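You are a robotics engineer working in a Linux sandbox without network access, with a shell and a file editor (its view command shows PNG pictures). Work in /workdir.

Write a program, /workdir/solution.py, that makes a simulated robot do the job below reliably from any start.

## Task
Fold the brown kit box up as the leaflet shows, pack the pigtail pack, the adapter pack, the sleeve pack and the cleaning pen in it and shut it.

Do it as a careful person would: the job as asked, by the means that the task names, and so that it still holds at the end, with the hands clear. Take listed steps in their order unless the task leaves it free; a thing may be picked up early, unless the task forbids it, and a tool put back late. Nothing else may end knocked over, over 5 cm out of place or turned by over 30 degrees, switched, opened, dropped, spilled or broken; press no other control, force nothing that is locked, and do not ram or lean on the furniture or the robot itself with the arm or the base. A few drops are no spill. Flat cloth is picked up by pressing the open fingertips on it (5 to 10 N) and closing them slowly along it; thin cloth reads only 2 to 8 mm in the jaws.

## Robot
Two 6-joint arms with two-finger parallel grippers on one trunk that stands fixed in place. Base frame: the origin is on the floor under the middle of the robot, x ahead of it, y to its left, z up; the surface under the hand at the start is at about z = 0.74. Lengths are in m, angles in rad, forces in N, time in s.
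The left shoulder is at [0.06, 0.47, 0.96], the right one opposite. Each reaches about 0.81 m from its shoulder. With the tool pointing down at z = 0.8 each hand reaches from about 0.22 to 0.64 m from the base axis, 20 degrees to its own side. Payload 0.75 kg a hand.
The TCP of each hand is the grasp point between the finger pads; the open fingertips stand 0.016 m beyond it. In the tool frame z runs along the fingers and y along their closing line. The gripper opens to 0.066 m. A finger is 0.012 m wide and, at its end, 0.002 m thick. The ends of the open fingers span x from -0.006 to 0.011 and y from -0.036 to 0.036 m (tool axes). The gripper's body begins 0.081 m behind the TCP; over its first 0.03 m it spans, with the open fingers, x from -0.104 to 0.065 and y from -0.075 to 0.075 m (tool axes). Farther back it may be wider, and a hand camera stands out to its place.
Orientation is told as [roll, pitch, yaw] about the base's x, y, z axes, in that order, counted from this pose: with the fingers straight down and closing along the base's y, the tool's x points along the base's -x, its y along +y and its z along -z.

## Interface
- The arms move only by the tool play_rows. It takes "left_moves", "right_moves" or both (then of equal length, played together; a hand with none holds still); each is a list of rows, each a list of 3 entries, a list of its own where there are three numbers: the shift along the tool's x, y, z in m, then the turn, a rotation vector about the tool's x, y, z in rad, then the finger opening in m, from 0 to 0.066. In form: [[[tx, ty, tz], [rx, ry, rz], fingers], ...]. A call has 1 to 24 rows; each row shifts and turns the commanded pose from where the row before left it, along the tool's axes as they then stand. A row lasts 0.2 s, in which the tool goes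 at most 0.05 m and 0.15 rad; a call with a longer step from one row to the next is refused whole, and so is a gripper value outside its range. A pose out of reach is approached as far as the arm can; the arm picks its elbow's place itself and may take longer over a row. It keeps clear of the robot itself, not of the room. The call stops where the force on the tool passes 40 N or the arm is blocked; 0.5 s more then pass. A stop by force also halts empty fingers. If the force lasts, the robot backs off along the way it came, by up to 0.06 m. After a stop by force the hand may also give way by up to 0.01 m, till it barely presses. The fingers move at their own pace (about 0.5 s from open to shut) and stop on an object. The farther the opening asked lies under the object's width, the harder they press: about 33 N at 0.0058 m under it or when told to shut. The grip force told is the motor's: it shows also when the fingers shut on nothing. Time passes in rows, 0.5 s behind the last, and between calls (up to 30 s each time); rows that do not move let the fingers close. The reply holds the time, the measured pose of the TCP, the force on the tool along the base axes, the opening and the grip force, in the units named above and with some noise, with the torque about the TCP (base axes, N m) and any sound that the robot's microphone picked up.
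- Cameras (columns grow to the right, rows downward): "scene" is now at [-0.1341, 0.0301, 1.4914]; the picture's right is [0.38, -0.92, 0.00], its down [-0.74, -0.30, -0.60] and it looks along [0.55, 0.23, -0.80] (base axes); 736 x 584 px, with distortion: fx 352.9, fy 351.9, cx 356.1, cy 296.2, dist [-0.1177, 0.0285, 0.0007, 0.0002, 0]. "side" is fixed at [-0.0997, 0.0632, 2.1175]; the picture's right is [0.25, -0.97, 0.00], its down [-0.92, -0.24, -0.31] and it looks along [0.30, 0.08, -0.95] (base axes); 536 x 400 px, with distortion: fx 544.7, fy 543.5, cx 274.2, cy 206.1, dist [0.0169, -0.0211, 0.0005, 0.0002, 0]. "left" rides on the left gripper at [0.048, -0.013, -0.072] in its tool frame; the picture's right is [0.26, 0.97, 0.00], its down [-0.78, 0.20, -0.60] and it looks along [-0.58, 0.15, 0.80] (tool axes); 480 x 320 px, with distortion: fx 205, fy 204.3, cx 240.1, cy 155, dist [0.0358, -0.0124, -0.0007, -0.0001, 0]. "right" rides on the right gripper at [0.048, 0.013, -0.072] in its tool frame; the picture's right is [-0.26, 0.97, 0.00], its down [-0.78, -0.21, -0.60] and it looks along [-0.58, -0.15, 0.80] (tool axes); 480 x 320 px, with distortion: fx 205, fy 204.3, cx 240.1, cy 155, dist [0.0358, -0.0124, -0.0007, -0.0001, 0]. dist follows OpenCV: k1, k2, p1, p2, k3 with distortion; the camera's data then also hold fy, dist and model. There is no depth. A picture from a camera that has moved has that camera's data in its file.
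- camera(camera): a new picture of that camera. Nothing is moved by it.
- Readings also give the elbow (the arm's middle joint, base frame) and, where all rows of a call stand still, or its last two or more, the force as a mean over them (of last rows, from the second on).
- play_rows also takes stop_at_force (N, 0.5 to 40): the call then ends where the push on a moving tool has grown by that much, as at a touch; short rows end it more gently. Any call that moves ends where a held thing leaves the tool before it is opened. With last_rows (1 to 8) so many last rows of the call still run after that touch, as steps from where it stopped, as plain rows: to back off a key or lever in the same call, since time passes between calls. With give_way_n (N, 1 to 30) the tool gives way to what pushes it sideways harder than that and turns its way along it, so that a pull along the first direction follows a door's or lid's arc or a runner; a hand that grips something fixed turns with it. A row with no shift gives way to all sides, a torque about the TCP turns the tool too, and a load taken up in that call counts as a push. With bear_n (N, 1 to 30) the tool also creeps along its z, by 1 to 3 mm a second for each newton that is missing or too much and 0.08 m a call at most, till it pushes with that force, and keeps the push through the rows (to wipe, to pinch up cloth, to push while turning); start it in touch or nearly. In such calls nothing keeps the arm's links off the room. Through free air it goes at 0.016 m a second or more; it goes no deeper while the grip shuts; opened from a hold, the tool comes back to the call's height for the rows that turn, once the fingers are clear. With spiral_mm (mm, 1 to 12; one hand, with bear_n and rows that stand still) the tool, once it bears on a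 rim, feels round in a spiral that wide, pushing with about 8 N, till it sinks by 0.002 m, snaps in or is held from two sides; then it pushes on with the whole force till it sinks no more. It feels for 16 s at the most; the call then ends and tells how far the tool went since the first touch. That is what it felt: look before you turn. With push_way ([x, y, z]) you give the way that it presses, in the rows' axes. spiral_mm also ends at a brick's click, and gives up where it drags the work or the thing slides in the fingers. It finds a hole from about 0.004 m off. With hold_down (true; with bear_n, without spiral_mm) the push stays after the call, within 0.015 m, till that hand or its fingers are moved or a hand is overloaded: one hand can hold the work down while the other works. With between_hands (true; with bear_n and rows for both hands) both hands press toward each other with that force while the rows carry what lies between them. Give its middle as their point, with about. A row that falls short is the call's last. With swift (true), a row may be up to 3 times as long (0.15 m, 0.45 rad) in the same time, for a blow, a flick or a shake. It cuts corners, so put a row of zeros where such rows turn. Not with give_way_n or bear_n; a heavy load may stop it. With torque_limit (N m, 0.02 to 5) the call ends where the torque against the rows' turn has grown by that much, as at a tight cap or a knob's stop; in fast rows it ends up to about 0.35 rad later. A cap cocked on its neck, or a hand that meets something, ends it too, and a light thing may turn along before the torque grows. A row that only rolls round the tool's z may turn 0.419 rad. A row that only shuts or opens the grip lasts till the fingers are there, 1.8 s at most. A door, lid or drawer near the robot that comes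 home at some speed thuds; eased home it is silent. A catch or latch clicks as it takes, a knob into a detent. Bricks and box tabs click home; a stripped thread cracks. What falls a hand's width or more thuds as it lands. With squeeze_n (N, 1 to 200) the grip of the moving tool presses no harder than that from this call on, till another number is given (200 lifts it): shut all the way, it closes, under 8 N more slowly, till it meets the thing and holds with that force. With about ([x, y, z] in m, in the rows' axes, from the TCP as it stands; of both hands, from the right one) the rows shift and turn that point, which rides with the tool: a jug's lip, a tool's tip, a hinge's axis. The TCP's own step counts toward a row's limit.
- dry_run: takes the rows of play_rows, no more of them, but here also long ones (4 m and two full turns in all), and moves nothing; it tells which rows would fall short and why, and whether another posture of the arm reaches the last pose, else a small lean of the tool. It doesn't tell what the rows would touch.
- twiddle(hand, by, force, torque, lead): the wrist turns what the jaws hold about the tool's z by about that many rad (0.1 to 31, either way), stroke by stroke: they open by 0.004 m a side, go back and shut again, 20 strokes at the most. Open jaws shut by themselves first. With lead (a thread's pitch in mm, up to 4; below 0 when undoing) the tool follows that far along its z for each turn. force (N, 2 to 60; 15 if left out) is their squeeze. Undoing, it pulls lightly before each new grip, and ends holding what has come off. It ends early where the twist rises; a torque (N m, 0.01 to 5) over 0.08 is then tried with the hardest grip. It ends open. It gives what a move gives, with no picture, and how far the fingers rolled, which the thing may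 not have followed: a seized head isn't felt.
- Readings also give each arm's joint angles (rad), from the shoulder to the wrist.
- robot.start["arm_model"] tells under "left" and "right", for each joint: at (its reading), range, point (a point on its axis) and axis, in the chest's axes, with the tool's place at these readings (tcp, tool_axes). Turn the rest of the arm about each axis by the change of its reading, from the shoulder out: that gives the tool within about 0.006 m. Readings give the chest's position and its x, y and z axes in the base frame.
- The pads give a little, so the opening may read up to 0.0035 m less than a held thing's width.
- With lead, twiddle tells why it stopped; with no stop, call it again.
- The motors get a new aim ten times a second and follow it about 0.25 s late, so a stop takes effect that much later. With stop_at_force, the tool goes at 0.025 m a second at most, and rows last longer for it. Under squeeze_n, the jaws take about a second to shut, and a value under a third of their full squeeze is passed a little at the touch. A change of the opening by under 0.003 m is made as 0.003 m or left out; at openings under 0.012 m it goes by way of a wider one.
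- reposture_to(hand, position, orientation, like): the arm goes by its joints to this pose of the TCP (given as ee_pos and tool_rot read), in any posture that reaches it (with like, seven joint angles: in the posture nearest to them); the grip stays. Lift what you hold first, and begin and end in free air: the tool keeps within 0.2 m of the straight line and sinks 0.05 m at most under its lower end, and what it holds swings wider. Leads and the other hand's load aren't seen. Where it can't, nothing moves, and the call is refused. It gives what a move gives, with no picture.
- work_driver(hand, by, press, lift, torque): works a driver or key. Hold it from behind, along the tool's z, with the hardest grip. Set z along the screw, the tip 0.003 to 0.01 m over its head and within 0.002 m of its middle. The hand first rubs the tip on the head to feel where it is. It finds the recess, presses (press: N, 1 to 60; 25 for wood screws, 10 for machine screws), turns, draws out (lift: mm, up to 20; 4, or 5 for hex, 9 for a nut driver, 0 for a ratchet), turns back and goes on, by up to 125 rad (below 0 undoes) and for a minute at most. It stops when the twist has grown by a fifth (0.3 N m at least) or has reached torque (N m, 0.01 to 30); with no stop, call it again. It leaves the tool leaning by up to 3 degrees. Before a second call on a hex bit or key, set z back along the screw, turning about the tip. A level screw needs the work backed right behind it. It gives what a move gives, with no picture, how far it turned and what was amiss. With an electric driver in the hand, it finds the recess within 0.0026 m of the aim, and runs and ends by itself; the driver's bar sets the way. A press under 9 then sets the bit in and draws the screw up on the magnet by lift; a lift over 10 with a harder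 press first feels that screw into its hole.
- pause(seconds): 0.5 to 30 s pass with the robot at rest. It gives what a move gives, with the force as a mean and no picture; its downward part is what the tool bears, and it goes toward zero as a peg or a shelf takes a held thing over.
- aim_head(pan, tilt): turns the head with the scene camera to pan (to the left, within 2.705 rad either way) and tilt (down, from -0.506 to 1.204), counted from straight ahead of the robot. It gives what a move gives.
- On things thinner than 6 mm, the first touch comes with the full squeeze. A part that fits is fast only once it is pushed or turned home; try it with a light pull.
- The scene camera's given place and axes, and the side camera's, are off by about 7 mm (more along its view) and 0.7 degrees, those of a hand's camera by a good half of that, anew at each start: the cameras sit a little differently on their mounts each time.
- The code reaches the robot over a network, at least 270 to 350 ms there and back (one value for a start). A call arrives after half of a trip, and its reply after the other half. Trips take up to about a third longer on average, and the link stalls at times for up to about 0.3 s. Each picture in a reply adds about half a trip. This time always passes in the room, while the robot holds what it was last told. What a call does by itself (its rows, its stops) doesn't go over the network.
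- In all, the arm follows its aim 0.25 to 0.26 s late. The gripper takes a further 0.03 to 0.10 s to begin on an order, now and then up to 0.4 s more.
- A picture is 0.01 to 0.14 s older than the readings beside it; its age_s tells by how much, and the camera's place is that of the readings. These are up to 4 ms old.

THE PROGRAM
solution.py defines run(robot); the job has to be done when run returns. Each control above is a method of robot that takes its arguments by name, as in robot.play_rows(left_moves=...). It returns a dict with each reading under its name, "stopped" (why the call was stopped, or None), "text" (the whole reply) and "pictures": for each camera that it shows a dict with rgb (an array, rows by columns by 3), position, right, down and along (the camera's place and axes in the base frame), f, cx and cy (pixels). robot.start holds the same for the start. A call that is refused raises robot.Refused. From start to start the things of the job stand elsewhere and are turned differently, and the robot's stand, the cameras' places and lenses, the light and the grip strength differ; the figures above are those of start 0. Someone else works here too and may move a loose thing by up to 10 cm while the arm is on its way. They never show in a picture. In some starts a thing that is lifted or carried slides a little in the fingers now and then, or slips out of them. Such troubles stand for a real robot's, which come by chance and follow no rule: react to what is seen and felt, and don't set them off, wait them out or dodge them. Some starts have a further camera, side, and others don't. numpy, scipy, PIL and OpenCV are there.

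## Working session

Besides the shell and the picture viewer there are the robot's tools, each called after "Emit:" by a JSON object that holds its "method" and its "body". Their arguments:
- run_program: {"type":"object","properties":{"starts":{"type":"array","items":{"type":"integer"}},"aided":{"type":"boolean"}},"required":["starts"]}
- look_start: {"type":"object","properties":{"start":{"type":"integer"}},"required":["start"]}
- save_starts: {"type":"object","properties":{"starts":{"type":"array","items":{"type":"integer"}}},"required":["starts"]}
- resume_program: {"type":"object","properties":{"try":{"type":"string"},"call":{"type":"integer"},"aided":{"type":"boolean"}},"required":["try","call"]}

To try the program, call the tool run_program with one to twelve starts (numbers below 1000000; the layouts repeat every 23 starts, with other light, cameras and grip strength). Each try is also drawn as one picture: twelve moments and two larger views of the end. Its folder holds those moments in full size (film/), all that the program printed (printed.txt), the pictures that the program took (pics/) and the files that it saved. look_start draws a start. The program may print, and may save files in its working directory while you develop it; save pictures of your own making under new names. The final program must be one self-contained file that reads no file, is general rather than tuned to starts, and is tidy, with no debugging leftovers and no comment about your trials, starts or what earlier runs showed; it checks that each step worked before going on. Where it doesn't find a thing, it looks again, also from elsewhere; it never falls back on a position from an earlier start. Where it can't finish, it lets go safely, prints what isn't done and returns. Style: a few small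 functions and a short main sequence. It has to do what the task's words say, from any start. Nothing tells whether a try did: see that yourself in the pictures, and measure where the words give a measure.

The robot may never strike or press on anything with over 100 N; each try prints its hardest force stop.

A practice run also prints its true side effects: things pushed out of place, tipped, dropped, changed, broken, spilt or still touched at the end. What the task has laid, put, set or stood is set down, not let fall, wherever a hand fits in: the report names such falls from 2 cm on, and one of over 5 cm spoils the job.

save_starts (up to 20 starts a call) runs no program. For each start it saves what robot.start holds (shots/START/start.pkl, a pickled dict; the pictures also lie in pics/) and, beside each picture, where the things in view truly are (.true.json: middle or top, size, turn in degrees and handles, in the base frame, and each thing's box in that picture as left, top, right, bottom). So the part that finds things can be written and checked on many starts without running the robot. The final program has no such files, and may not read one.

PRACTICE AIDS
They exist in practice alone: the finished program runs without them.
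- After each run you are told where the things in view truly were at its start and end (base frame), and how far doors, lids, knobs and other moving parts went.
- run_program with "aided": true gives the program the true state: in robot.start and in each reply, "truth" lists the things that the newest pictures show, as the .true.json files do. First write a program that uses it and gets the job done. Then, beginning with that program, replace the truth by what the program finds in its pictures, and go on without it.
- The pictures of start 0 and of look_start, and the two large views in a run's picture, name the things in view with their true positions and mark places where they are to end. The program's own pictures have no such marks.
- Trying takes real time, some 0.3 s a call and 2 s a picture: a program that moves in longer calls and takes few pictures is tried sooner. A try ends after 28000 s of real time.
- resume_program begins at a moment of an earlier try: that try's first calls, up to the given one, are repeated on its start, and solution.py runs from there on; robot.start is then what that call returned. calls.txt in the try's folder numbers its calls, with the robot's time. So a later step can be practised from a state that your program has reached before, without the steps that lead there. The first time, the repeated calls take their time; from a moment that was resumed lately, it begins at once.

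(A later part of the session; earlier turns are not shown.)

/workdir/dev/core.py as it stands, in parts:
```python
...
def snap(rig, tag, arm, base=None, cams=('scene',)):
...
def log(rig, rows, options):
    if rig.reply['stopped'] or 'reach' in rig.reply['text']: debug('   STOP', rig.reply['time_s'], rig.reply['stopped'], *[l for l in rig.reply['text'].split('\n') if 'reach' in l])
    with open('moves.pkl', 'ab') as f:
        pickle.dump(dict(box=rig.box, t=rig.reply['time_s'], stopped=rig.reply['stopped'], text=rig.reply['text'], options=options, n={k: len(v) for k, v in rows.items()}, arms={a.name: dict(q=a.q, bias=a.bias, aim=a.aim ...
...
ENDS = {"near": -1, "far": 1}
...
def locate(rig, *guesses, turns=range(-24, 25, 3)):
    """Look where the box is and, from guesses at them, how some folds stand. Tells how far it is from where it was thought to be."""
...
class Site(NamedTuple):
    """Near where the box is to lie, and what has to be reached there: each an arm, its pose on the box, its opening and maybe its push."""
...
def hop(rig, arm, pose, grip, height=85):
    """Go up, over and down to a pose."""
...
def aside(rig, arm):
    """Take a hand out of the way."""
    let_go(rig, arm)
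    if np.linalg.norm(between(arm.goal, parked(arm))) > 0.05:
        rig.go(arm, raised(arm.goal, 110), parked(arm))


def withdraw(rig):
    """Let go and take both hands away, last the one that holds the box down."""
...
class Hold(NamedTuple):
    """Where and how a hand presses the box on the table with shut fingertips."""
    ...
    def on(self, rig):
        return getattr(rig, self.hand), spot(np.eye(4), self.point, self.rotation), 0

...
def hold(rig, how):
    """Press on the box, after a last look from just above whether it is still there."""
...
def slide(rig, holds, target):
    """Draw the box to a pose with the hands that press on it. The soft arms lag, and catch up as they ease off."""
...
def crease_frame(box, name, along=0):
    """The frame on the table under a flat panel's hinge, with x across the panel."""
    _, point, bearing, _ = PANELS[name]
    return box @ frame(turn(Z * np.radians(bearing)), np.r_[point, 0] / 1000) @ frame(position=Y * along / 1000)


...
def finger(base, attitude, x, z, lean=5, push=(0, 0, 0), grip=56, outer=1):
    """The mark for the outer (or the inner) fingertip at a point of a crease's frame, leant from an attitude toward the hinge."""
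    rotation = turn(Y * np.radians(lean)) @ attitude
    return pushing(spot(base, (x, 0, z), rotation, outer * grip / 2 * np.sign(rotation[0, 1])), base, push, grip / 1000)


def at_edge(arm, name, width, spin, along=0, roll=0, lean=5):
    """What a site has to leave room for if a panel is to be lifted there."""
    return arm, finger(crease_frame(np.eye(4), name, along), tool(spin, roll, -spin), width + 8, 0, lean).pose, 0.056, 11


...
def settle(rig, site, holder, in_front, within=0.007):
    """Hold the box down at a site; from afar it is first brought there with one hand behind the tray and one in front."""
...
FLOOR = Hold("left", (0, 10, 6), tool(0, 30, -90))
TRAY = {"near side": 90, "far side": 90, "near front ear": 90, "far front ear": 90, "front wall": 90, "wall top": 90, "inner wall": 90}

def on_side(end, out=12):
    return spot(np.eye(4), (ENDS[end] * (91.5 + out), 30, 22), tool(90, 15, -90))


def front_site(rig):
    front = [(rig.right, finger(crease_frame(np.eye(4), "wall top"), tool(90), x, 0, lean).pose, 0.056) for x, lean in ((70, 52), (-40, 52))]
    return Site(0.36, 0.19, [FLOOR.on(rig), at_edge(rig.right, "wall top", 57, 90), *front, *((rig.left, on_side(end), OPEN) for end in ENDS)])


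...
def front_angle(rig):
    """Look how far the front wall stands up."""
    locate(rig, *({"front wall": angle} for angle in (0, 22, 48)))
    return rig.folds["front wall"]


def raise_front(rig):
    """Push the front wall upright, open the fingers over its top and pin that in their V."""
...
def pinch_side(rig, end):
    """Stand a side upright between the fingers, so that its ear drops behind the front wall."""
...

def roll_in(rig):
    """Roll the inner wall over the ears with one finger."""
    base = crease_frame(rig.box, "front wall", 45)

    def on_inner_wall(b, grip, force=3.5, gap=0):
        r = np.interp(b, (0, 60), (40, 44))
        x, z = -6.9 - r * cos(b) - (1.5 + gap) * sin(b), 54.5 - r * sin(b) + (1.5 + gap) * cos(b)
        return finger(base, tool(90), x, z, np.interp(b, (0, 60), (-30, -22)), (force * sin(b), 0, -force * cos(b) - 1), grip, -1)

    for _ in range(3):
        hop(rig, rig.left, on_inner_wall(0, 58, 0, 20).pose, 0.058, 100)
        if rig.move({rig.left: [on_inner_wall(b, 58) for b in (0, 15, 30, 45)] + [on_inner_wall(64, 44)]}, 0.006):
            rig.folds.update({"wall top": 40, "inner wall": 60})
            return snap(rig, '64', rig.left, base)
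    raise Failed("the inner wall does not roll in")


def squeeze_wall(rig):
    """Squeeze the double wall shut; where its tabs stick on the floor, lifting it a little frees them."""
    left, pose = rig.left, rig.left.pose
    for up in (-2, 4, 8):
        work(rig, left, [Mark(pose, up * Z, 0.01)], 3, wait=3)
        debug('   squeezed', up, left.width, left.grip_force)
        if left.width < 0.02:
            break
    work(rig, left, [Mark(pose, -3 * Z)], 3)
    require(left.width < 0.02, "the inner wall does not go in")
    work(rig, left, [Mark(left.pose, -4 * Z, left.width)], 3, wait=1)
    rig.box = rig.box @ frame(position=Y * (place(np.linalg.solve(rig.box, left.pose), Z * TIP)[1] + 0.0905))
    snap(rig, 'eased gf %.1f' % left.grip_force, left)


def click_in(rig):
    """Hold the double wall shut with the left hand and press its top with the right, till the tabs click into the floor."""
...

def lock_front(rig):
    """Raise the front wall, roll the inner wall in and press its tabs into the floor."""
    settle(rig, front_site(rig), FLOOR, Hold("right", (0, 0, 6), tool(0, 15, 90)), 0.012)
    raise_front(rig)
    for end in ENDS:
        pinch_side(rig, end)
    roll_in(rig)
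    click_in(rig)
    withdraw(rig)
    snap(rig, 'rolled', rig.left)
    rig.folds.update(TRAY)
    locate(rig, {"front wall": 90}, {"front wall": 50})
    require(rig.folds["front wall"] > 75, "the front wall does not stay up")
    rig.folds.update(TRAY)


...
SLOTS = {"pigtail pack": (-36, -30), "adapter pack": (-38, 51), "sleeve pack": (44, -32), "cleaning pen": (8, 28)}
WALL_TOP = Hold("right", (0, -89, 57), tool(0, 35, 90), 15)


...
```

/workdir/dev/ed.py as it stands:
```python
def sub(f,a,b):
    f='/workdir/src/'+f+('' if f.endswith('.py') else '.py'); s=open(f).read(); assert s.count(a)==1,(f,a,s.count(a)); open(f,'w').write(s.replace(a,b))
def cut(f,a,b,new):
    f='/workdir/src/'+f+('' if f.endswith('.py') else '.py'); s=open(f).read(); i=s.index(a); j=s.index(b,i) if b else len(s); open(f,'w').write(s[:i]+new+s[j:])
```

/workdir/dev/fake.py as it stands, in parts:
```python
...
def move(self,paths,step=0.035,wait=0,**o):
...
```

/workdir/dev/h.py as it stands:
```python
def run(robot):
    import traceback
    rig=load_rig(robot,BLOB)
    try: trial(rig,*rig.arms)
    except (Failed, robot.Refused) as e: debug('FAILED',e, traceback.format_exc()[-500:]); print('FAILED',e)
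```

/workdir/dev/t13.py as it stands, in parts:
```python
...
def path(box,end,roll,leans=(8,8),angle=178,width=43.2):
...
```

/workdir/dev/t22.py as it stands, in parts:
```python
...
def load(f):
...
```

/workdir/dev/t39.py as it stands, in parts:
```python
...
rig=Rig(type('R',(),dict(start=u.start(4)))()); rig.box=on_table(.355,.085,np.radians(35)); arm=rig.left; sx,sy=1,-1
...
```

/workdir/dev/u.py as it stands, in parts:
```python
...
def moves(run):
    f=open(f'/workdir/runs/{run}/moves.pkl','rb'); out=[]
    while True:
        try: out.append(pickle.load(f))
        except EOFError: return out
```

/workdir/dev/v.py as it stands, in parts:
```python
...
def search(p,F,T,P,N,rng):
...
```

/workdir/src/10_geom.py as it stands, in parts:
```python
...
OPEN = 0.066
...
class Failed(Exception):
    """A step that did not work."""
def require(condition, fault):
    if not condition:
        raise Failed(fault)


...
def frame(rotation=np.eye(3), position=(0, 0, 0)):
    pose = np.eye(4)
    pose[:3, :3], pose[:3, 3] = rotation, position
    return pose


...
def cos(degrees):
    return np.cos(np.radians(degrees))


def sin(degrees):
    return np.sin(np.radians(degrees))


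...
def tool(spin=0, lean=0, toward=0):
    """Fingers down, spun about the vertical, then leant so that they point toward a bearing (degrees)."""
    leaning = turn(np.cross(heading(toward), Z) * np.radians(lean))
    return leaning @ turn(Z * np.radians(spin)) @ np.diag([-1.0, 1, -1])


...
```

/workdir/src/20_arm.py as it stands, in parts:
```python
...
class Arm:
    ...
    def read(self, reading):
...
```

View /workdir/runs/129_start203/film.png

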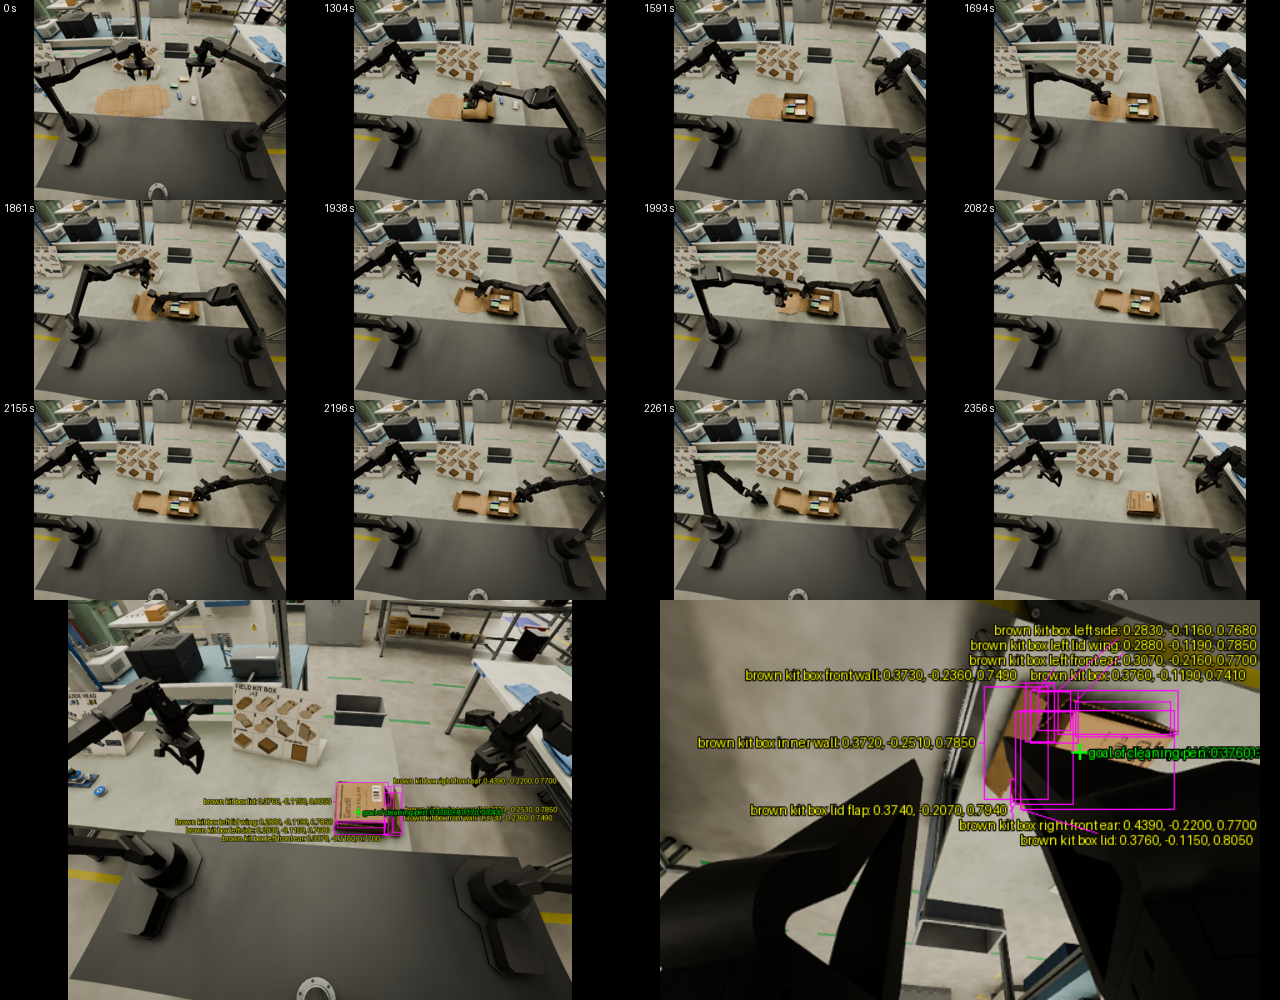

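```bash
cd /workdir; cat dev/at.py | head -40; python3 - <<'E'
import pickle,glob
for d in sorted(glob.glob('/workdir/runs/129_*')):
    f=open(d+'/moves.pkl','rb'); out=[]
    try:
        while 1: out.append(pickle.load(f))
    except EOFError: pass
    print(d[-12:],[(m['t'],[l for l in m['text'].split('\n') if 'click' in l][0][:60]) for m in out if 'click' in m['text']], [l.strip()[:60] for l in open(d+'/log.txt') if 'squeezed' in l or 'held thing' in l and 'STOP' in l])
E
cd dev; python3 at.py 129_start203 3 700:s 804:s 810:s 860:s 905:s 1590:s
```

```text
"""at.py RUN ncols time:cam ... : saved pictures by time; scene pictures are cropped about the box"""
from pv import *
from u import grid
ims=[]; runs={}
run=sys.argv[1]
for a in sys.argv[3:]:
    if ':' not in a: run=a; continue
    r=runs.setdefault(run,None) or Run(run); runs[run]=r
    t,cam=a.split(':'); cam=dict(s='scene',l='left',r='right',w='scene')[cam]
    v,b,f=r.at(float(t),cam); im=v.rgb[...,::-1].copy()
    if a[-1]=='s':
        c=v.project(C.place(b,(0,-.05,.04))); h=int(.21*v.focus[0]); x,y=np.maximum(c.astype(int)-(h,h*2//3),0)
        im=cv2.resize(im[y:y+h*4//3,x:x+2*h],(480,320),interpolation=cv2.INTER_CUBIC)
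    im=np.clip(255*(im/255)**.7,0,255).astype(np.uint8); cv2.putText(im,a,(4,14),0,.5,(0,255,255)); ims.append(im)
cv2.imwrite('a.png',grid(ims,int(sys.argv[2])))
129_start198 [(774.9, 'heard: click, click')] ['squeezed -2 0.0176 23.8', 'squeezed -2 0.0166 32.8']
129_start199 [(846.3, 'heard: click, click')] ['squeezed -2 0.0169 22.6', 'squeezed -2 0.0167 29.8', 'STOP 992.1 stopped in row 5 (right hand): the held thing lef']
129_start201 [(782.5, 'heard: click, click')] ['squeezed -2 0.0168 24.4']
129_start202 [(888.2, 'heard: click, click')] ['squeezed -2 0.017 18.2', 'squeezed -2 0.0173 21.9']
129_start203 [] ['STOP 744.4 stopped in row 4 (right hand): the held thing lef', 'squeezed -2 0.0156 21.9', 'squeezed -2 0.0151 13.8', 'STOP 768.3 stopped in row 1 (left hand): the held thing left', 'squeezed -2 0.0134 11.1', 'STOP 952.4 stopped in row 5 (right hand): the held thing lef']
129_start204 [(924.7, 'heard: click, click')] ['squeezed -2 0.0169 27.7', 'squeezed -2 0.0162 31.9']
129_start206 [(971.0, 'heard: click, click')] ['squeezed -2 0.0167 24.9', 'squeezed -2 0.0164 30.0']
129_start207 [(910.9, 'heard: click, click')] ['squeezed -2 0.0165 22.3']
129_start208 [(704.9, 'heard: click, click')] ['squeezed -2 0.0173 15.7']
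129_start395 [(1094.9, 'heard: click, click')] ['squeezed -2 0.0161 24.1']
129_start418 [(991.6, 'heard: click, click')] ['squeezed -2 0.017 19.7']
129_start441 [] ['squeezed -2 0.0105 0.0', 'squeezed -2 0.0102 0.1', 'squeezed -2 0.0105 0.1', 'squeezed -2 0.0102 0.1', 'STOP 1320.6 stopped in row 6 (right hand): the held thing le']
```

View /workdir/dev/a.png

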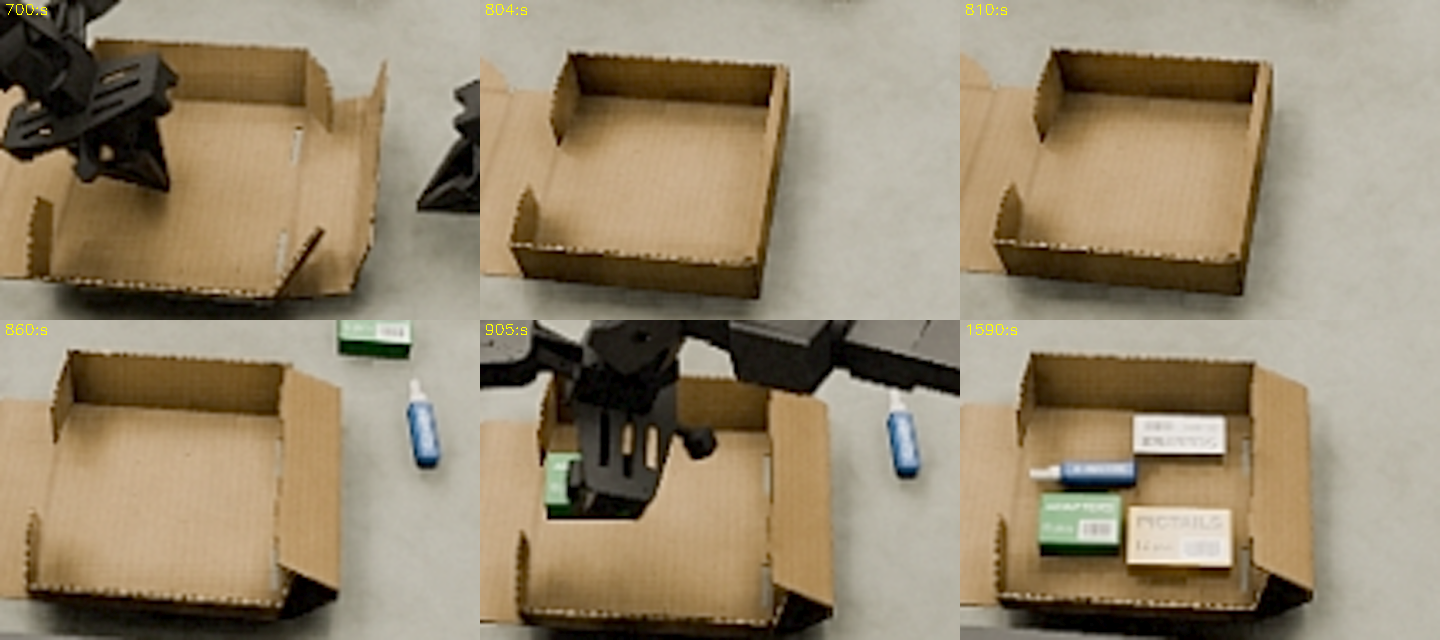

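```bash
cd /workdir; python3 - <<'E'
import pickle,glob,re,os
n=0
for d in sorted(glob.glob('/workdir/runs/*'),key=lambda d:int(re.search(r'/(\d+)_',d).group(1)) if re.search(r'/(\d+)_',d) else 0):
    m=re.search(r'/(\d+)_',d)
    if not m or int(m.group(1))<100 or not os.path.exists(d+'/log.txt') or not os.path.exists(d+'/moves.pkl'): continue
    L=open(d+'/log.txt').read()
    if 'rolled' not in L: continue
    f=open(d+'/moves.pkl','rb'); out=[]
    try:
        while 1: out.append(pickle.load(f))
    except EOFError: pass
    c=[m['t'] for m in out if 'click' in m['text']]
    if c: n+=1; continue
    print(d[-13:],'no click;',re.findall(r"'front wall': (\d+)",L)[-1:],re.findall(r'squeezed \S+ (\S+)',L),re.findall(r'FAILED (.{40})',L)[:2],open(d+'/printed.txt').read()[-25:].strip().replace('\n','|'),'camera' in L and 'heard' in L)
print(n,'with click')
E
cd dev; python3 at.py 129_start441 3 940:s 960:s 984:s 1008:s 1030:s 1048:s
```

```text
s/102_start47 no click; [] [] ['the tabs did not click into the floor Tr'] not click into the floor False
/116_start129 no click; ['91'] ['0.0174', '0.0183', '0.0185'] ['fold the near wing the right hand does n'] 0.454 0.079 0.76 ].|done False
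/118_start140 no click; ['90'] ['0.0163', '0.0173', '0.0177'] [] done False
/121_start156 no click; ['92'] ['0.0172', '0.0184', '0.0196'] ['raise the near side the right hand does '] 0.432 0.116 0.759].|done False
/121_start159 no click; ['91'] ['0.0162', '0.0154', '0.0154', '0.0232', '0.0147', '0.0154', '0.0161'] ['lock the front wall the front wall does '] l does not stay up.|done False
/123_start176 no click; ['49'] ['0.0172', '0.0174', '0.0176', '0.0168', '0.0166', '0.0166', '0.0147', '0.0143', '0.0139'] ['lock the front wall the left hand was st', 'lock the front wall the front wall does '] up.|NOT DONE lock_front False
/129_start203 no click; ['91'] ['0.0156', '0.0151', '0.0134'] ['pack the items not packed: adapter pack,', 'fold the flap the box does not stay in i'] stay in its place.|done False
/129_start441 no click; ['54'] ['0.0105', '0.0102', '0.0105', '0.0102'] ['lock the front wall the front wall does ', 'lock the front wall the right hand was s'] 8 ].|NOT DONE lock_front False
101 with click
```

View /workdir/dev/a.png

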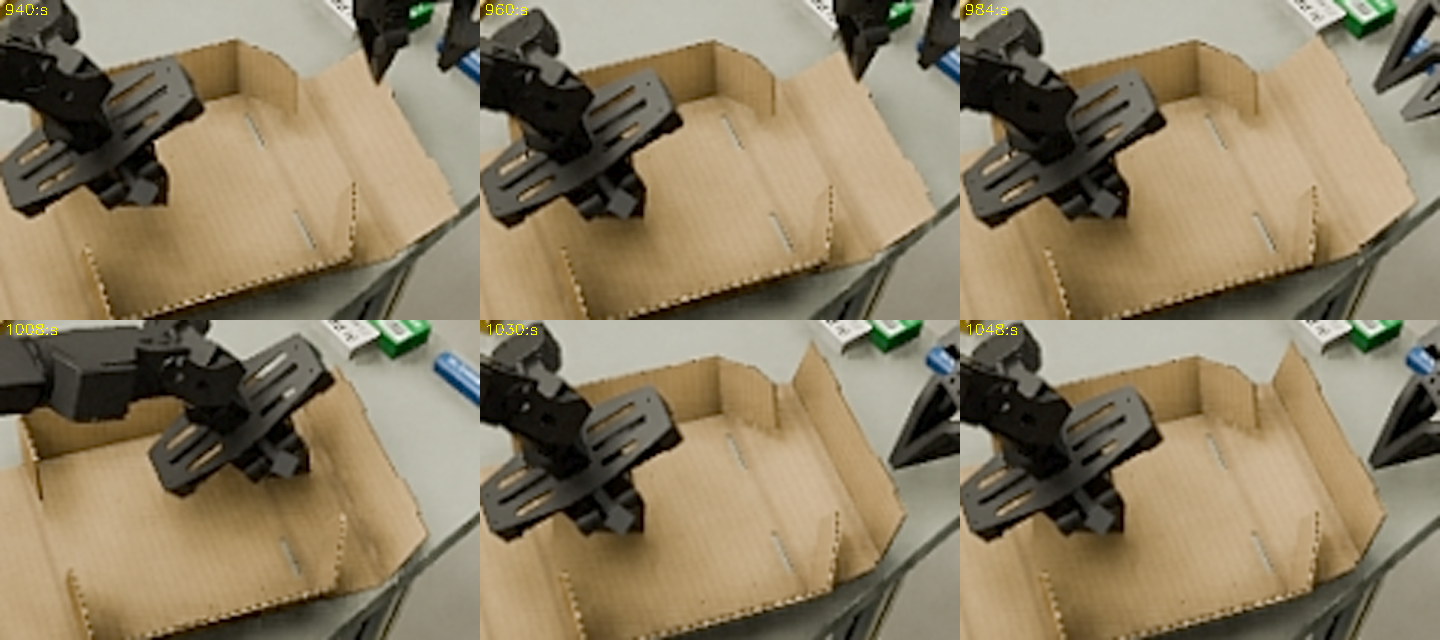

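```bash
cd /workdir; grep -H "root gf.*WT\|creased.*WT\|under gf.*[WI][TW]=" runs/*/log.txt | cut -c6-130 | tail -24; python3 - <<'E'
import glob,re,numpy as np
for d in sorted(glob.glob('/workdir/runs/12[2-9]_*')):
    try: L=open(d+'/log.txt').read()
    except: continue
    if '===== crease' not in L or '===== lock_front' not in L: continue
    S=L.split('===== crease')[1].split('===== lock_front')[0].split('\n'); K=L.split('===== lock_front')[1]
    k=[i for i,l in enumerate(S) if 'root gf' in l][-1]
    loc=lambda l:[float(x) for x in re.findall(r'-?\d+\.?\d*',l)[:4]]
    b=loc([l for l in S[:k] if l.startswith('located')][-1]); a=loc([l for l in S[k:] if l.startswith('located')][0])
    y=np.radians(b[2]); dy=1000*(-(a[0]-b[0])*np.sin(y)+(a[1]-b[1])*np.cos(y))
    seat=[l for l in S[:k] if 'seated' in l][-1]; s64=[l for l in K.split('\n') if re.match(r' *\d+ 64 ',l)]
    f=lambda l:re.search(r'\[.*?\]',l).group(0)
    print(d[-12:].replace('start',''),'yaw %3.0f'%b[2],'set %2.0f->%2.0f'%(b[3],a[3]),'slid %2.0f'%dy,'seat',f(seat),'root',S[k].split()[3],f(S[k]),'hold',f(S[k+1]) if 'creased' in S[k+1] else '','64',f(s64[0]) if s64 else '')
E
```

```text
121_start154/log.txt: 569 creased [0.355 0.195 2] WT=60 RFe=62 LFe=60 [  19 -127    3] F [ 1 -1 24] w0.0 
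121_start155/log.txt: 581 under gf 0.6 [0.353 0.197 0] IW=4 WT=22 [21  2  7] [-13   2  52] F [ 7 -4  3] w56.2 
121_start155/log.txt: 585 root gf 1.0 [0.353 0.198 0] IW=6 WT=119 LFe=71 RFe=71 [-18 -20  27] [-52 -21  72] F [18 -7  8] w56.
121_start155/log.txt: 594 creased [0.353 0.198 0] WT=65 IW=1 RFe=64 LFe=63 [  19 -126    4] F [-2  2 27] w0.0 
121_start156/log.txt: 562 under gf 0.3 [0.355 0.209 0] IW=6 WT=20 [25  4  7] [-10   4  51] F [ 7 -4  4] w56.4 
121_start156/log.txt: 566 root gf 0.4 [0.355 0.209 0] IW=11 WT=110 LFe=67 RFe=67 [-17 -20  29] [-51 -22  74] F [16 -7 11] w56
121_start156/log.txt: 574 creased [0.355 0.209 0] WT=59 IW=5 RFe=62 LFe=62 [  20 -129    4] F [-2  1 30] w0.0 
121_start157/log.txt: 500 under gf 0.7 [0.351 0.186 -3] FW=0 IW=22 WT=4 [26  0  7] [-9  0 51] F [ 8 -4  3] w56.7 
121_start157/log.txt: 504 root gf 0.9 [0.351 0.186 -3] IW=36 WT=87 LFe=66 RFe=66 [-13 -17  27] [-47 -18  72] F [13 -3  4] w56
121_start157/log.txt: 512 creased [0.351 0.186 -3] WT=46 IW=19 RFe=60 LFe=60 [  14 -124    2] F [-1 -2 27] w0.0 
121_start158/log.txt: 668 under gf 0.7 [0.358 0.198 -2] FW=0 WT=21 [25  3  8] [-9  4 52] F [ 7 -5  4] w56.1 
121_start158/log.txt: 672 root gf 0.5 [0.358 0.198 -3] IW=10 WT=113 LFe=69 RFe=69 [-15 -22  28] [-49 -23  73] F [12 -5  6] w5
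121_start158/log.txt: 680 creased [0.358 0.198 -3] WT=60 IW=3 RFe=64 LFe=60 [  18 -126    4] F [-2  2 24] w0.0 
121_start159/log.txt: 452 root gf 1.5 [0.359 0.194 -2] IW=54 WT=76 RFe=69 LFe=69 [-10  -7  24] [-44  -8  69] F [13 -2  6] w56
121_start159/log.txt: 460 creased [0.359 0.194 -2] WT=39 IW=28 RFe=63 LFe=62 [  20 -126    2] F [ 0  0 26] w0.0 
121_start160/log.txt: 503 under gf 0.5 [0.362 0.206 -1] WT=20 [23  1  7] [-12   1  51] F [ 7 -5  4] w56.1 
121_start160/log.txt: 507 root gf 1.4 [0.362 0.206 -1] IW=11 WT=113 LFe=69 RFe=69 [-15 -22  26] [-49 -23  71] F [19 -6  8] w5
121_start160/log.txt: 515 creased [0.362 0.206 -1] WT=61 IW=6 RFe=62 LFe=63 [  21 -125    2] F [-2  0 29] w0.0 
121_start161/log.txt: 546 under gf 0.4 [0.360 0.207 -1] IW=5 WT=20 [26  2  6] [-9  2 50] F [ 6 -3  4] w55.8 
121_start161/log.txt: 550 root gf 0.1 [0.360 0.207 -1] IW=12 WT=112 LFe=70 RFe=70 [-16 -20  26] [-50 -21  70] F [11 -3  6] w5
121_start161/log.txt: 558 creased [0.360 0.207 -1] WT=60 IW=4 RFe=62 LFe=62 [  25 -123    3] F [ 1 -2 28] w0.0 
121_start173/log.txt: 526 under gf 0.9 [0.358 0.197 0] IW=7 WT=20 [25  3  6] [-10   3  50] F [ 7 -4  2] w56.0 
121_start173/log.txt: 530 root gf 0.9 [0.358 0.197 0] IW=11 WT=113 LFe=70 RFe=70 [-15 -17  26] [-49 -18  71] F [12 -3  4] w56
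121_start173/log.txt: 538 creased [0.358 0.197 0] WT=60 IW=4 RFe=62 LFe=60 [  21 -126    2] F [-1  1 23] w0.0 
122_162 yaw  -0 set 19->60 slid  1 seat [49  1  0] root 0.3 [-16 -20  26] hold [  17 -126    3] 64 [17 -4 33]
122_164 yaw  -2 set 15->63 slid  0 seat [42 -2  6] root 0.7 [-19 -24  30] hold [  17 -125    4] 64 [18 -4 32]
122_166 yaw  -0 set 17->63 slid -1 seat [49 -3  1] root 0.4 [-20 -19  34] hold [  19 -124    3] 64 
122_167 yaw  -0 set 16->62 slid -0 seat [53  0  0] root 0.6 [-13 -14  25] hold [  17 -129    4] 64 
122_168 yaw  -1 set  9->61 slid  1 seat [50 -2 -1] root 0.8 [-13 -17  25] hold [  19 -126    3] 64 
122_169 yaw  -1 set 17->61 slid -2 seat [52  1 -1] root 0.8 [-12 -14  24] hold [  20 -127    3] 64 [18 -3 33]
122_170 yaw   0 set 22->59 slid  1 seat [51 -2  2] root 0.8 [-12 -12  26] hold [  17 -127    3] 64 [21 -3 35]
122_171 yaw  -1 set 15->63 slid -1 seat [52  1 -1] root 0.5 [-16 -19  27] hold [  20 -126    3] 64 
122_172 yaw  -1 set  7->65 slid -2 seat [49 -1  0] root 0.7 [-11  -8  23] hold [  19 -125    2] 64 [19 -5 31]
122_174 yaw  -1 set 11->61 slid -1 seat [51 -2 -3] root 0.2 [-14 -15  24] hold [  23 -123    2] 64 
122_211 yaw  16 set 20->64 slid  4 seat [56 -1 -2] root 0.1 [-20 -10  25] hold [  20 -119    2] 64 [17 -6 33]
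123_175 yaw  -0 set 16->64 slid -2 seat [53 -6 -1] root 0.9 [-17 -20  29] hold [  22 -125    3] 64 [19 -3 33]
123_176 yaw  -3 set 12->61 slid -2 seat [53 -1 -2] root 1.0 [-10 -12  26] hold [  15 -130    3] 64 [16  0 34]
123_177 yaw   2 set 19->62 slid -1 seat [48 -1  1] root 0.0 [-23 -18  40] hold [  17 -127    3] 64 [21 -4 33]
123_178 yaw   2 set 11->62 slid  0 seat [51  0  1] root 0.9 [-17 -20  26] hold [  19 -127    4] 64 [20 -2 33]
123_179 yaw  -2 set 12->60 slid -3 seat [51 -1 -1] root 0.8 [-16 -21  27] hold [  18 -125    4] 64 [19 -5 33]
123_180 yaw  -1 set 10->63 slid  0 seat [53  0  0] root 0.9 [-10 -12  24] hold [  16 -128    3] 64 [19 -5 32]
123_181 yaw  -0 set 12->61 slid  0 seat [51 -1 -1] root 0.2 [-17 -21  29] hold [  19 -125    2] 64 [20 -5 34]
123_182 yaw  -3 set  9->60 slid  0 seat [48  0  0] root 0.3 [-17 -22  32] hold [  19 -124    3] 64 [18 -3 33]
123_183 yaw  -1 set 15->65 slid -2 seat [54 -3 -1] root 2.1 [-12 -15  26] hold [  18 -126    2] 64 [18 -1 37]
123_184 yaw  -3 set  9->60 slid -1 seat [52 -1 -1] root 0.2 [-16 -21  28] hold [  23 -122    3] 64 [19 -2 32]
123_185 yaw  -0 set 21->64 slid  0 seat [52 -3  0] root 1.7 [-16 -18  26] hold [  21 -124    2] 64 [18 -3 34]
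126_186 yaw  -1 set  7->59 slid  0 seat [52 -2 -1] root 0.6 [-14 -18  25] hold [  18 -125    2] 64 [20 -4 33]
126_187 yaw  -3 set 12->60 slid  0 seat [48 -5 -1] root 0.0 [-22 -26  37] hold [  20 -122    3] 64 [19 -5 31]
126_189 yaw  -0 set  9->56 slid  1 seat [54 -3 -1] root 1.3 [-5 -1 19] hold [  19 -128    3] 64 [19 -3 33]
126_190 yaw  -2 set 19->63 slid -1 seat [52  3  0] root 0.7 [-10  -9  24] hold [  19 -128    4] 64 [18 -4 33]
126_191 yaw  -2 set 11->63 slid -2 seat [51 -2  0] root 0.6 [-15 -23  28] hold [  20 -124    3] 64 [21 -5 33]
126_192 yaw   1 set 19->60 slid  0 seat [53 -4 -1] root 1.0 [-17 -24  29] hold [  17 -128    3] 64 [19 -4 33]
126_193 yaw   1 set 24->64 slid  0 seat [53 -3  1] root 0.5 [-17 -18  27] hold [  22 -126    4] 64 [19 -3 34]
126_194 yaw  -0 set 12->62 slid -0 seat [52 -2  0] root 1.7 [-15 -21  26] hold [  19 -125    2] 64 [20 -3 33]
126_195 yaw  -1 set 11->62 slid -1 seat [49 -2 -1] root 1.3 [-16 -17  26] hold [  21 -126    3] 64 [19 -4 34]
126_196 yaw  -1 set 12->60 slid -1 seat [52 -5 -1] root 0.5 [-13 -16  27] hold [  21 -126    3] 64 [20 -3 33]
127_197 yaw   0 set 11->63 slid -2 seat [55 -1 -2] root 1.0 [-13 -16  24] hold [  20 -128    5] 64 [17  0 33]
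127_200 yaw   6 set 19->62 slid  1 seat [53 -1  1] root 1.2 [-17 -19  27] hold [  20 -126    4] 64 [20 -4 34]
127_205 yaw  -1 set 13->63 slid -1 seat [50  2 -1] root 0.8 [-13 -11  26] hold [  26 -124    2] 64 [19 -3 33]
127_219 yaw  -1 set 18->62 slid -0 seat [52 -2  0] root 1.4 [-14 -14  26] hold [  19 -127    3] 64 [19 -4 32]
127_303 yaw  22 set 26->61 slid  7 seat [58 -1 -3] root 0.0 [-18  -5  27] hold [  17 -121    3] 64 [21  1 48]
127_349 yaw  23 set 28->64 slid  4 seat [57  1 -3] root 0.0 [-20  -9  26] hold [  21 -120    3] 64 [15 -4 35]
127_372 yaw  24 set 28->62 slid  4 seat [58  1 -2] root 0.5 [-19  -8  25] hold [  16 -121    3] 64 [16 -3 32]
129_198 yaw  -1 set  9->64 slid -2 seat [53 -1 -2] root 1.2 [-17 -24  30] hold [  19 -125    3] 64 [19 -3 31]
129_199 yaw  -2 set 10->62 slid -1 seat [51 -4 -2] root 1.2 [-15 -19  27] hold [  21 -125    3] 64 [19 -3 33]
129_201 yaw   0 set 21->61 slid  0 seat [50 -7  1] root 1.2 [-14 -16  26] hold [  18 -126    2] 64 [19 -3 33]
129_202 yaw   0 set 26->62 slid -2 seat [ 19 -30   8] root 0.6 [-14 -17  28] hold [  21 -127    3] 64 [20 -2 35]
129_203 yaw   1 set 12->62 slid -1 seat [50 -3  0] root 0.9 [-14 -14  25] hold [  21 -126    4] 64 [19 -1 38]
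129_204 yaw  -1 set 15->63 slid -0 seat [51 -7  0] root 1.4 [-13 -21  25] hold [  21 -124    4] 64 [15  0 35]
129_206 yaw   0 set  8->63 slid  0 seat [51 -2  3] root 1.0 [-17 -23  28] hold [  19 -125    2] 64 [20 -4 33]
129_207 yaw  -2 set 13->60 slid -1 seat [54  0 -1] root 0.7 [-13  -9  26] hold [  22 -124    4] 64 [17  0 38]
129_208 yaw  -0 set  8->66 slid -3 seat [50 -6 -2] root 1.5 [-17 -18  26] hold [  20 -124    2] 64 [20 -4 31]
129_395 yaw  24 set 29->63 slid  6 seat [56 -2 -2] root 0.0 [-21  -9  26] hold [  20 -120    3] 64 [17 -3 34]
129_418 yaw  23 set 28->63 slid  5 seat [58 -3 -2] root 0.0 [-19  -5  28] hold [  18 -119    2] 64 [16 -2 34]
129_441 yaw  24 set 32->61 slid 11 seat [ 7 -9 -2] root 0.0 [-21  -8  26] hold [  22 -121    2] 64 [32  2 83]
```

```bash
cd /workdir/dev; stat -c '%y %n' ../runs/128_start205/*.pkl | cut -c12-19,36- ; python3 - <<'E'
from ed import *
cut('65_front','def roll_in','def squeeze_wall','''def roll_in(rig):
    """Roll the inner wall over the ears with one finger, which sets out near its root, as it may still stand steeply."""
    left = rig.left
    for steep in (-45, -60, -75):
        hop(rig, left, on_inner_wall(rig.box, steep, gap=6).pose, 0.058, 130)
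        arc = [on_inner_wall(rig.box, b) for b in range(steep + 15, 46, 15)] + [on_inner_wall(rig.box, 64, 44)]
        rolled = rig.move({left: arc}, 0.006)
        snap(rig, '64', left, crease_frame(rig.box, "front wall", 45))
        if rolled and (left.pose - left.goal)[2, 3] < 0.02:
            return rig.folds.update({"wall top": 40, "inner wall": 60})
    raise Failed("the inner wall does not roll in")


''')
sub('65_front','''def front_site(rig):
''','''def on_inner_wall(box, dip, grip=58, gap=0):
    """The mark for the left hand's inner finger on the inner wall, when that hangs by some angle from the upright front wall."""
    r, force = np.interp(dip, (-45, 0, 45, 64), (32, 36, 39, 44)), 3.5 * (dip >= 0)
    x, z = -6.9 - r * cos(dip) - (1.5 + gap) * sin(dip), 54.5 - r * sin(dip) + (1.5 + gap) * cos(dip)
    push = force * sin(dip), 0, -force * cos(dip) - 1
    return finger(crease_frame(box, "front wall", 45), tool(90), x, z, np.interp(dip, (0, 60), (-30, -22)), push, grip, -1)


def front_site(rig):
''')
sub('65_front','''on_inner_wall(rig.box, b) for b in range''','''on_inner_wall(rig.box, dip) for dip in range''')
sub('65_front','''    return Site(0.36, 0.19, [FLOOR.on(rig), at_edge(rig.right, "wall top", 57, 90), *front, *((rig.left, on_side(end), OPEN) for end in ENDS)])
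''','''    inside = [(rig.left, pose, OPEN) for pose in (*map(on_side, ENDS), on_inner_wall(np.eye(4), 64, 44).pose)]
    return Site(0.36, 0.19, [FLOOR.on(rig), at_edge(rig.right, "wall top", 57, 90), *front, *inside])
''')
sub('65_front','''for angle in (0, 22, 48)))''','''for angle in {0, 22, 48, rig.folds.get("front wall", 0)}))''')
sub('65_front','''TRAY = {''','''WALL_TOP = Hold("right", (0, -89, 57), tool(0, 35, 90), 15)
TRAY = {''')
sub('70_pack','''WALL_TOP = Hold("right", (0, -89, 57), tool(0, 35, 90), 15)
''','')
cut('65_front','def lock_front',None,'''def try_lock(rig):
    """Draw the tray a little by its front wall, which springs open if the tabs only stand on the floor."""
    hold(rig, WALL_TOP)
    slide(rig, [WALL_TOP], rig.box @ frame(position=-0.02 * Y))
    aside(rig, rig.right)


def check_front(rig):
    locate(rig, {"front wall": 90}, {"front wall": 50}, {"front wall": 20})
    require(rig.folds["front wall"] > 75, "the front wall does not stay up")
    rig.folds.update(TRAY)


def lock_front(rig):
    """Raise the front wall, roll the inner wall in and press its tabs into the floor."""
    settle(rig, front_site(rig), FLOOR, Hold("right", (0, 0, 6), tool(0, 15, 90)), 0.012)
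    raise_front(rig)
    for end in ENDS:
        pinch_side(rig, end)
    roll_in(rig)
    click_in(rig)
    withdraw(rig)
    snap(rig, 'rolled', rig.left)
    rig.folds.update(TRAY)
    check_front(rig)
    if "click" not in rig.heard:
        try_lock(rig)
        check_front(rig)
''')
E
cd ..; ./mk.py; python3 dev/fake.py 4 -v | grep "station 0.36 0.19 \|layout\|FAILED\|LEAF\|LIMIT\|GAP\|PLAT" | sort | uniq -c; sed -n 1,40p dev/pv.py
```

```text
09:44:00 ../runs/128_start205/end.pkl
09:44:00 ../runs/128_start205/looks.pkl
09:43:58 ../runs/128_start205/moves.pkl
09:41:54 ../runs/128_start205/pack.pkl
      1 layout 4 about 1043 s cleR sleR pigL adaR sleR cleR (15 s)
      2 station 0.36 0.19 [0.37 0.05] 30.0 -0.008
     12 station 0.36 0.19 [0.38 0.  ] 20.0 0.008
"""saved scene pictures of a run, with the state that the program had then"""
import sys,glob,json,pickle,os,numpy as np,cv2
sys.path.insert(0,'/workdir/dev')
import core as C
C.debug=lambda *a:None
def recs(f):
    out=[]; f=open(f,'rb')
    try:
        while 1: out.append(pickle.load(f))
    except EOFError: return out
class Run:
    def __init__(s,run):
        s.d=glob.glob('/workdir/runs/%s*'%run)[0]
        times=[float(l.split()[1]) for l in open(s.d+'/calls.txt') if 'camera' in l]
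        pics=[p for p in sorted(glob.glob(s.d+'/pics/*.png'),key=lambda p:int(os.path.basename(p).split('_')[0])) if '/000_' not in p]
        s.pics=list(zip(times[-len(pics):],pics)); s.moves=recs(s.d+'/moves.pkl')
        f=[f for f in glob.glob(s.d+'/*.pkl') if not f.endswith(('moves.pkl','looks.pkl','survey.pkl'))][0]
        s.rest=pickle.load(open(f,'rb'))['rest']
    def at(s,t,cam='scene'):
        t,p=[(a,p) for a,p in s.pics if a>=t-.5 and cam in p][0]
        pic=json.load(open(p[:-4]+'.json')); pic['rgb']=cv2.imread(p)[...,::-1].copy()
        m=[m for m in s.moves if m['t']<=t][-1]
        return C.View(pic,C.camera_pose(pic)@s.rest['head_error']),m['box'],dict(m['rest']['folds'])
def overlay(view,box,folds,k=3):
    im=cv2.resize(view.rgb[...,::-1],None,fx=k,fy=k,interpolation=cv2.INTER_CUBIC); P=C.panel_poses(box,folds); al=[]
    for n,(c,_) in C.SLABS.items():
        p=(view.project(C.place(P[n],c[:len(c)//2]))+.5)*k; al.append(p); cv2.polylines(im,[p.astype(np.int32)],True,(255,255,0),1,cv2.LINE_AA)
    for n,m in C.match_outline(view,box,folds,2).items():
        for r in m: cv2.circle(im,tuple(((r[3:5]+.5)*k).astype(int)),2,(0,0,255),-1)
    al=np.vstack(al); x0,y0=np.maximum(al.min(0).astype(int)-50,0); x1,y1=al.max(0).astype(int)+50
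    return im[y0:y1,x0:x1]
```

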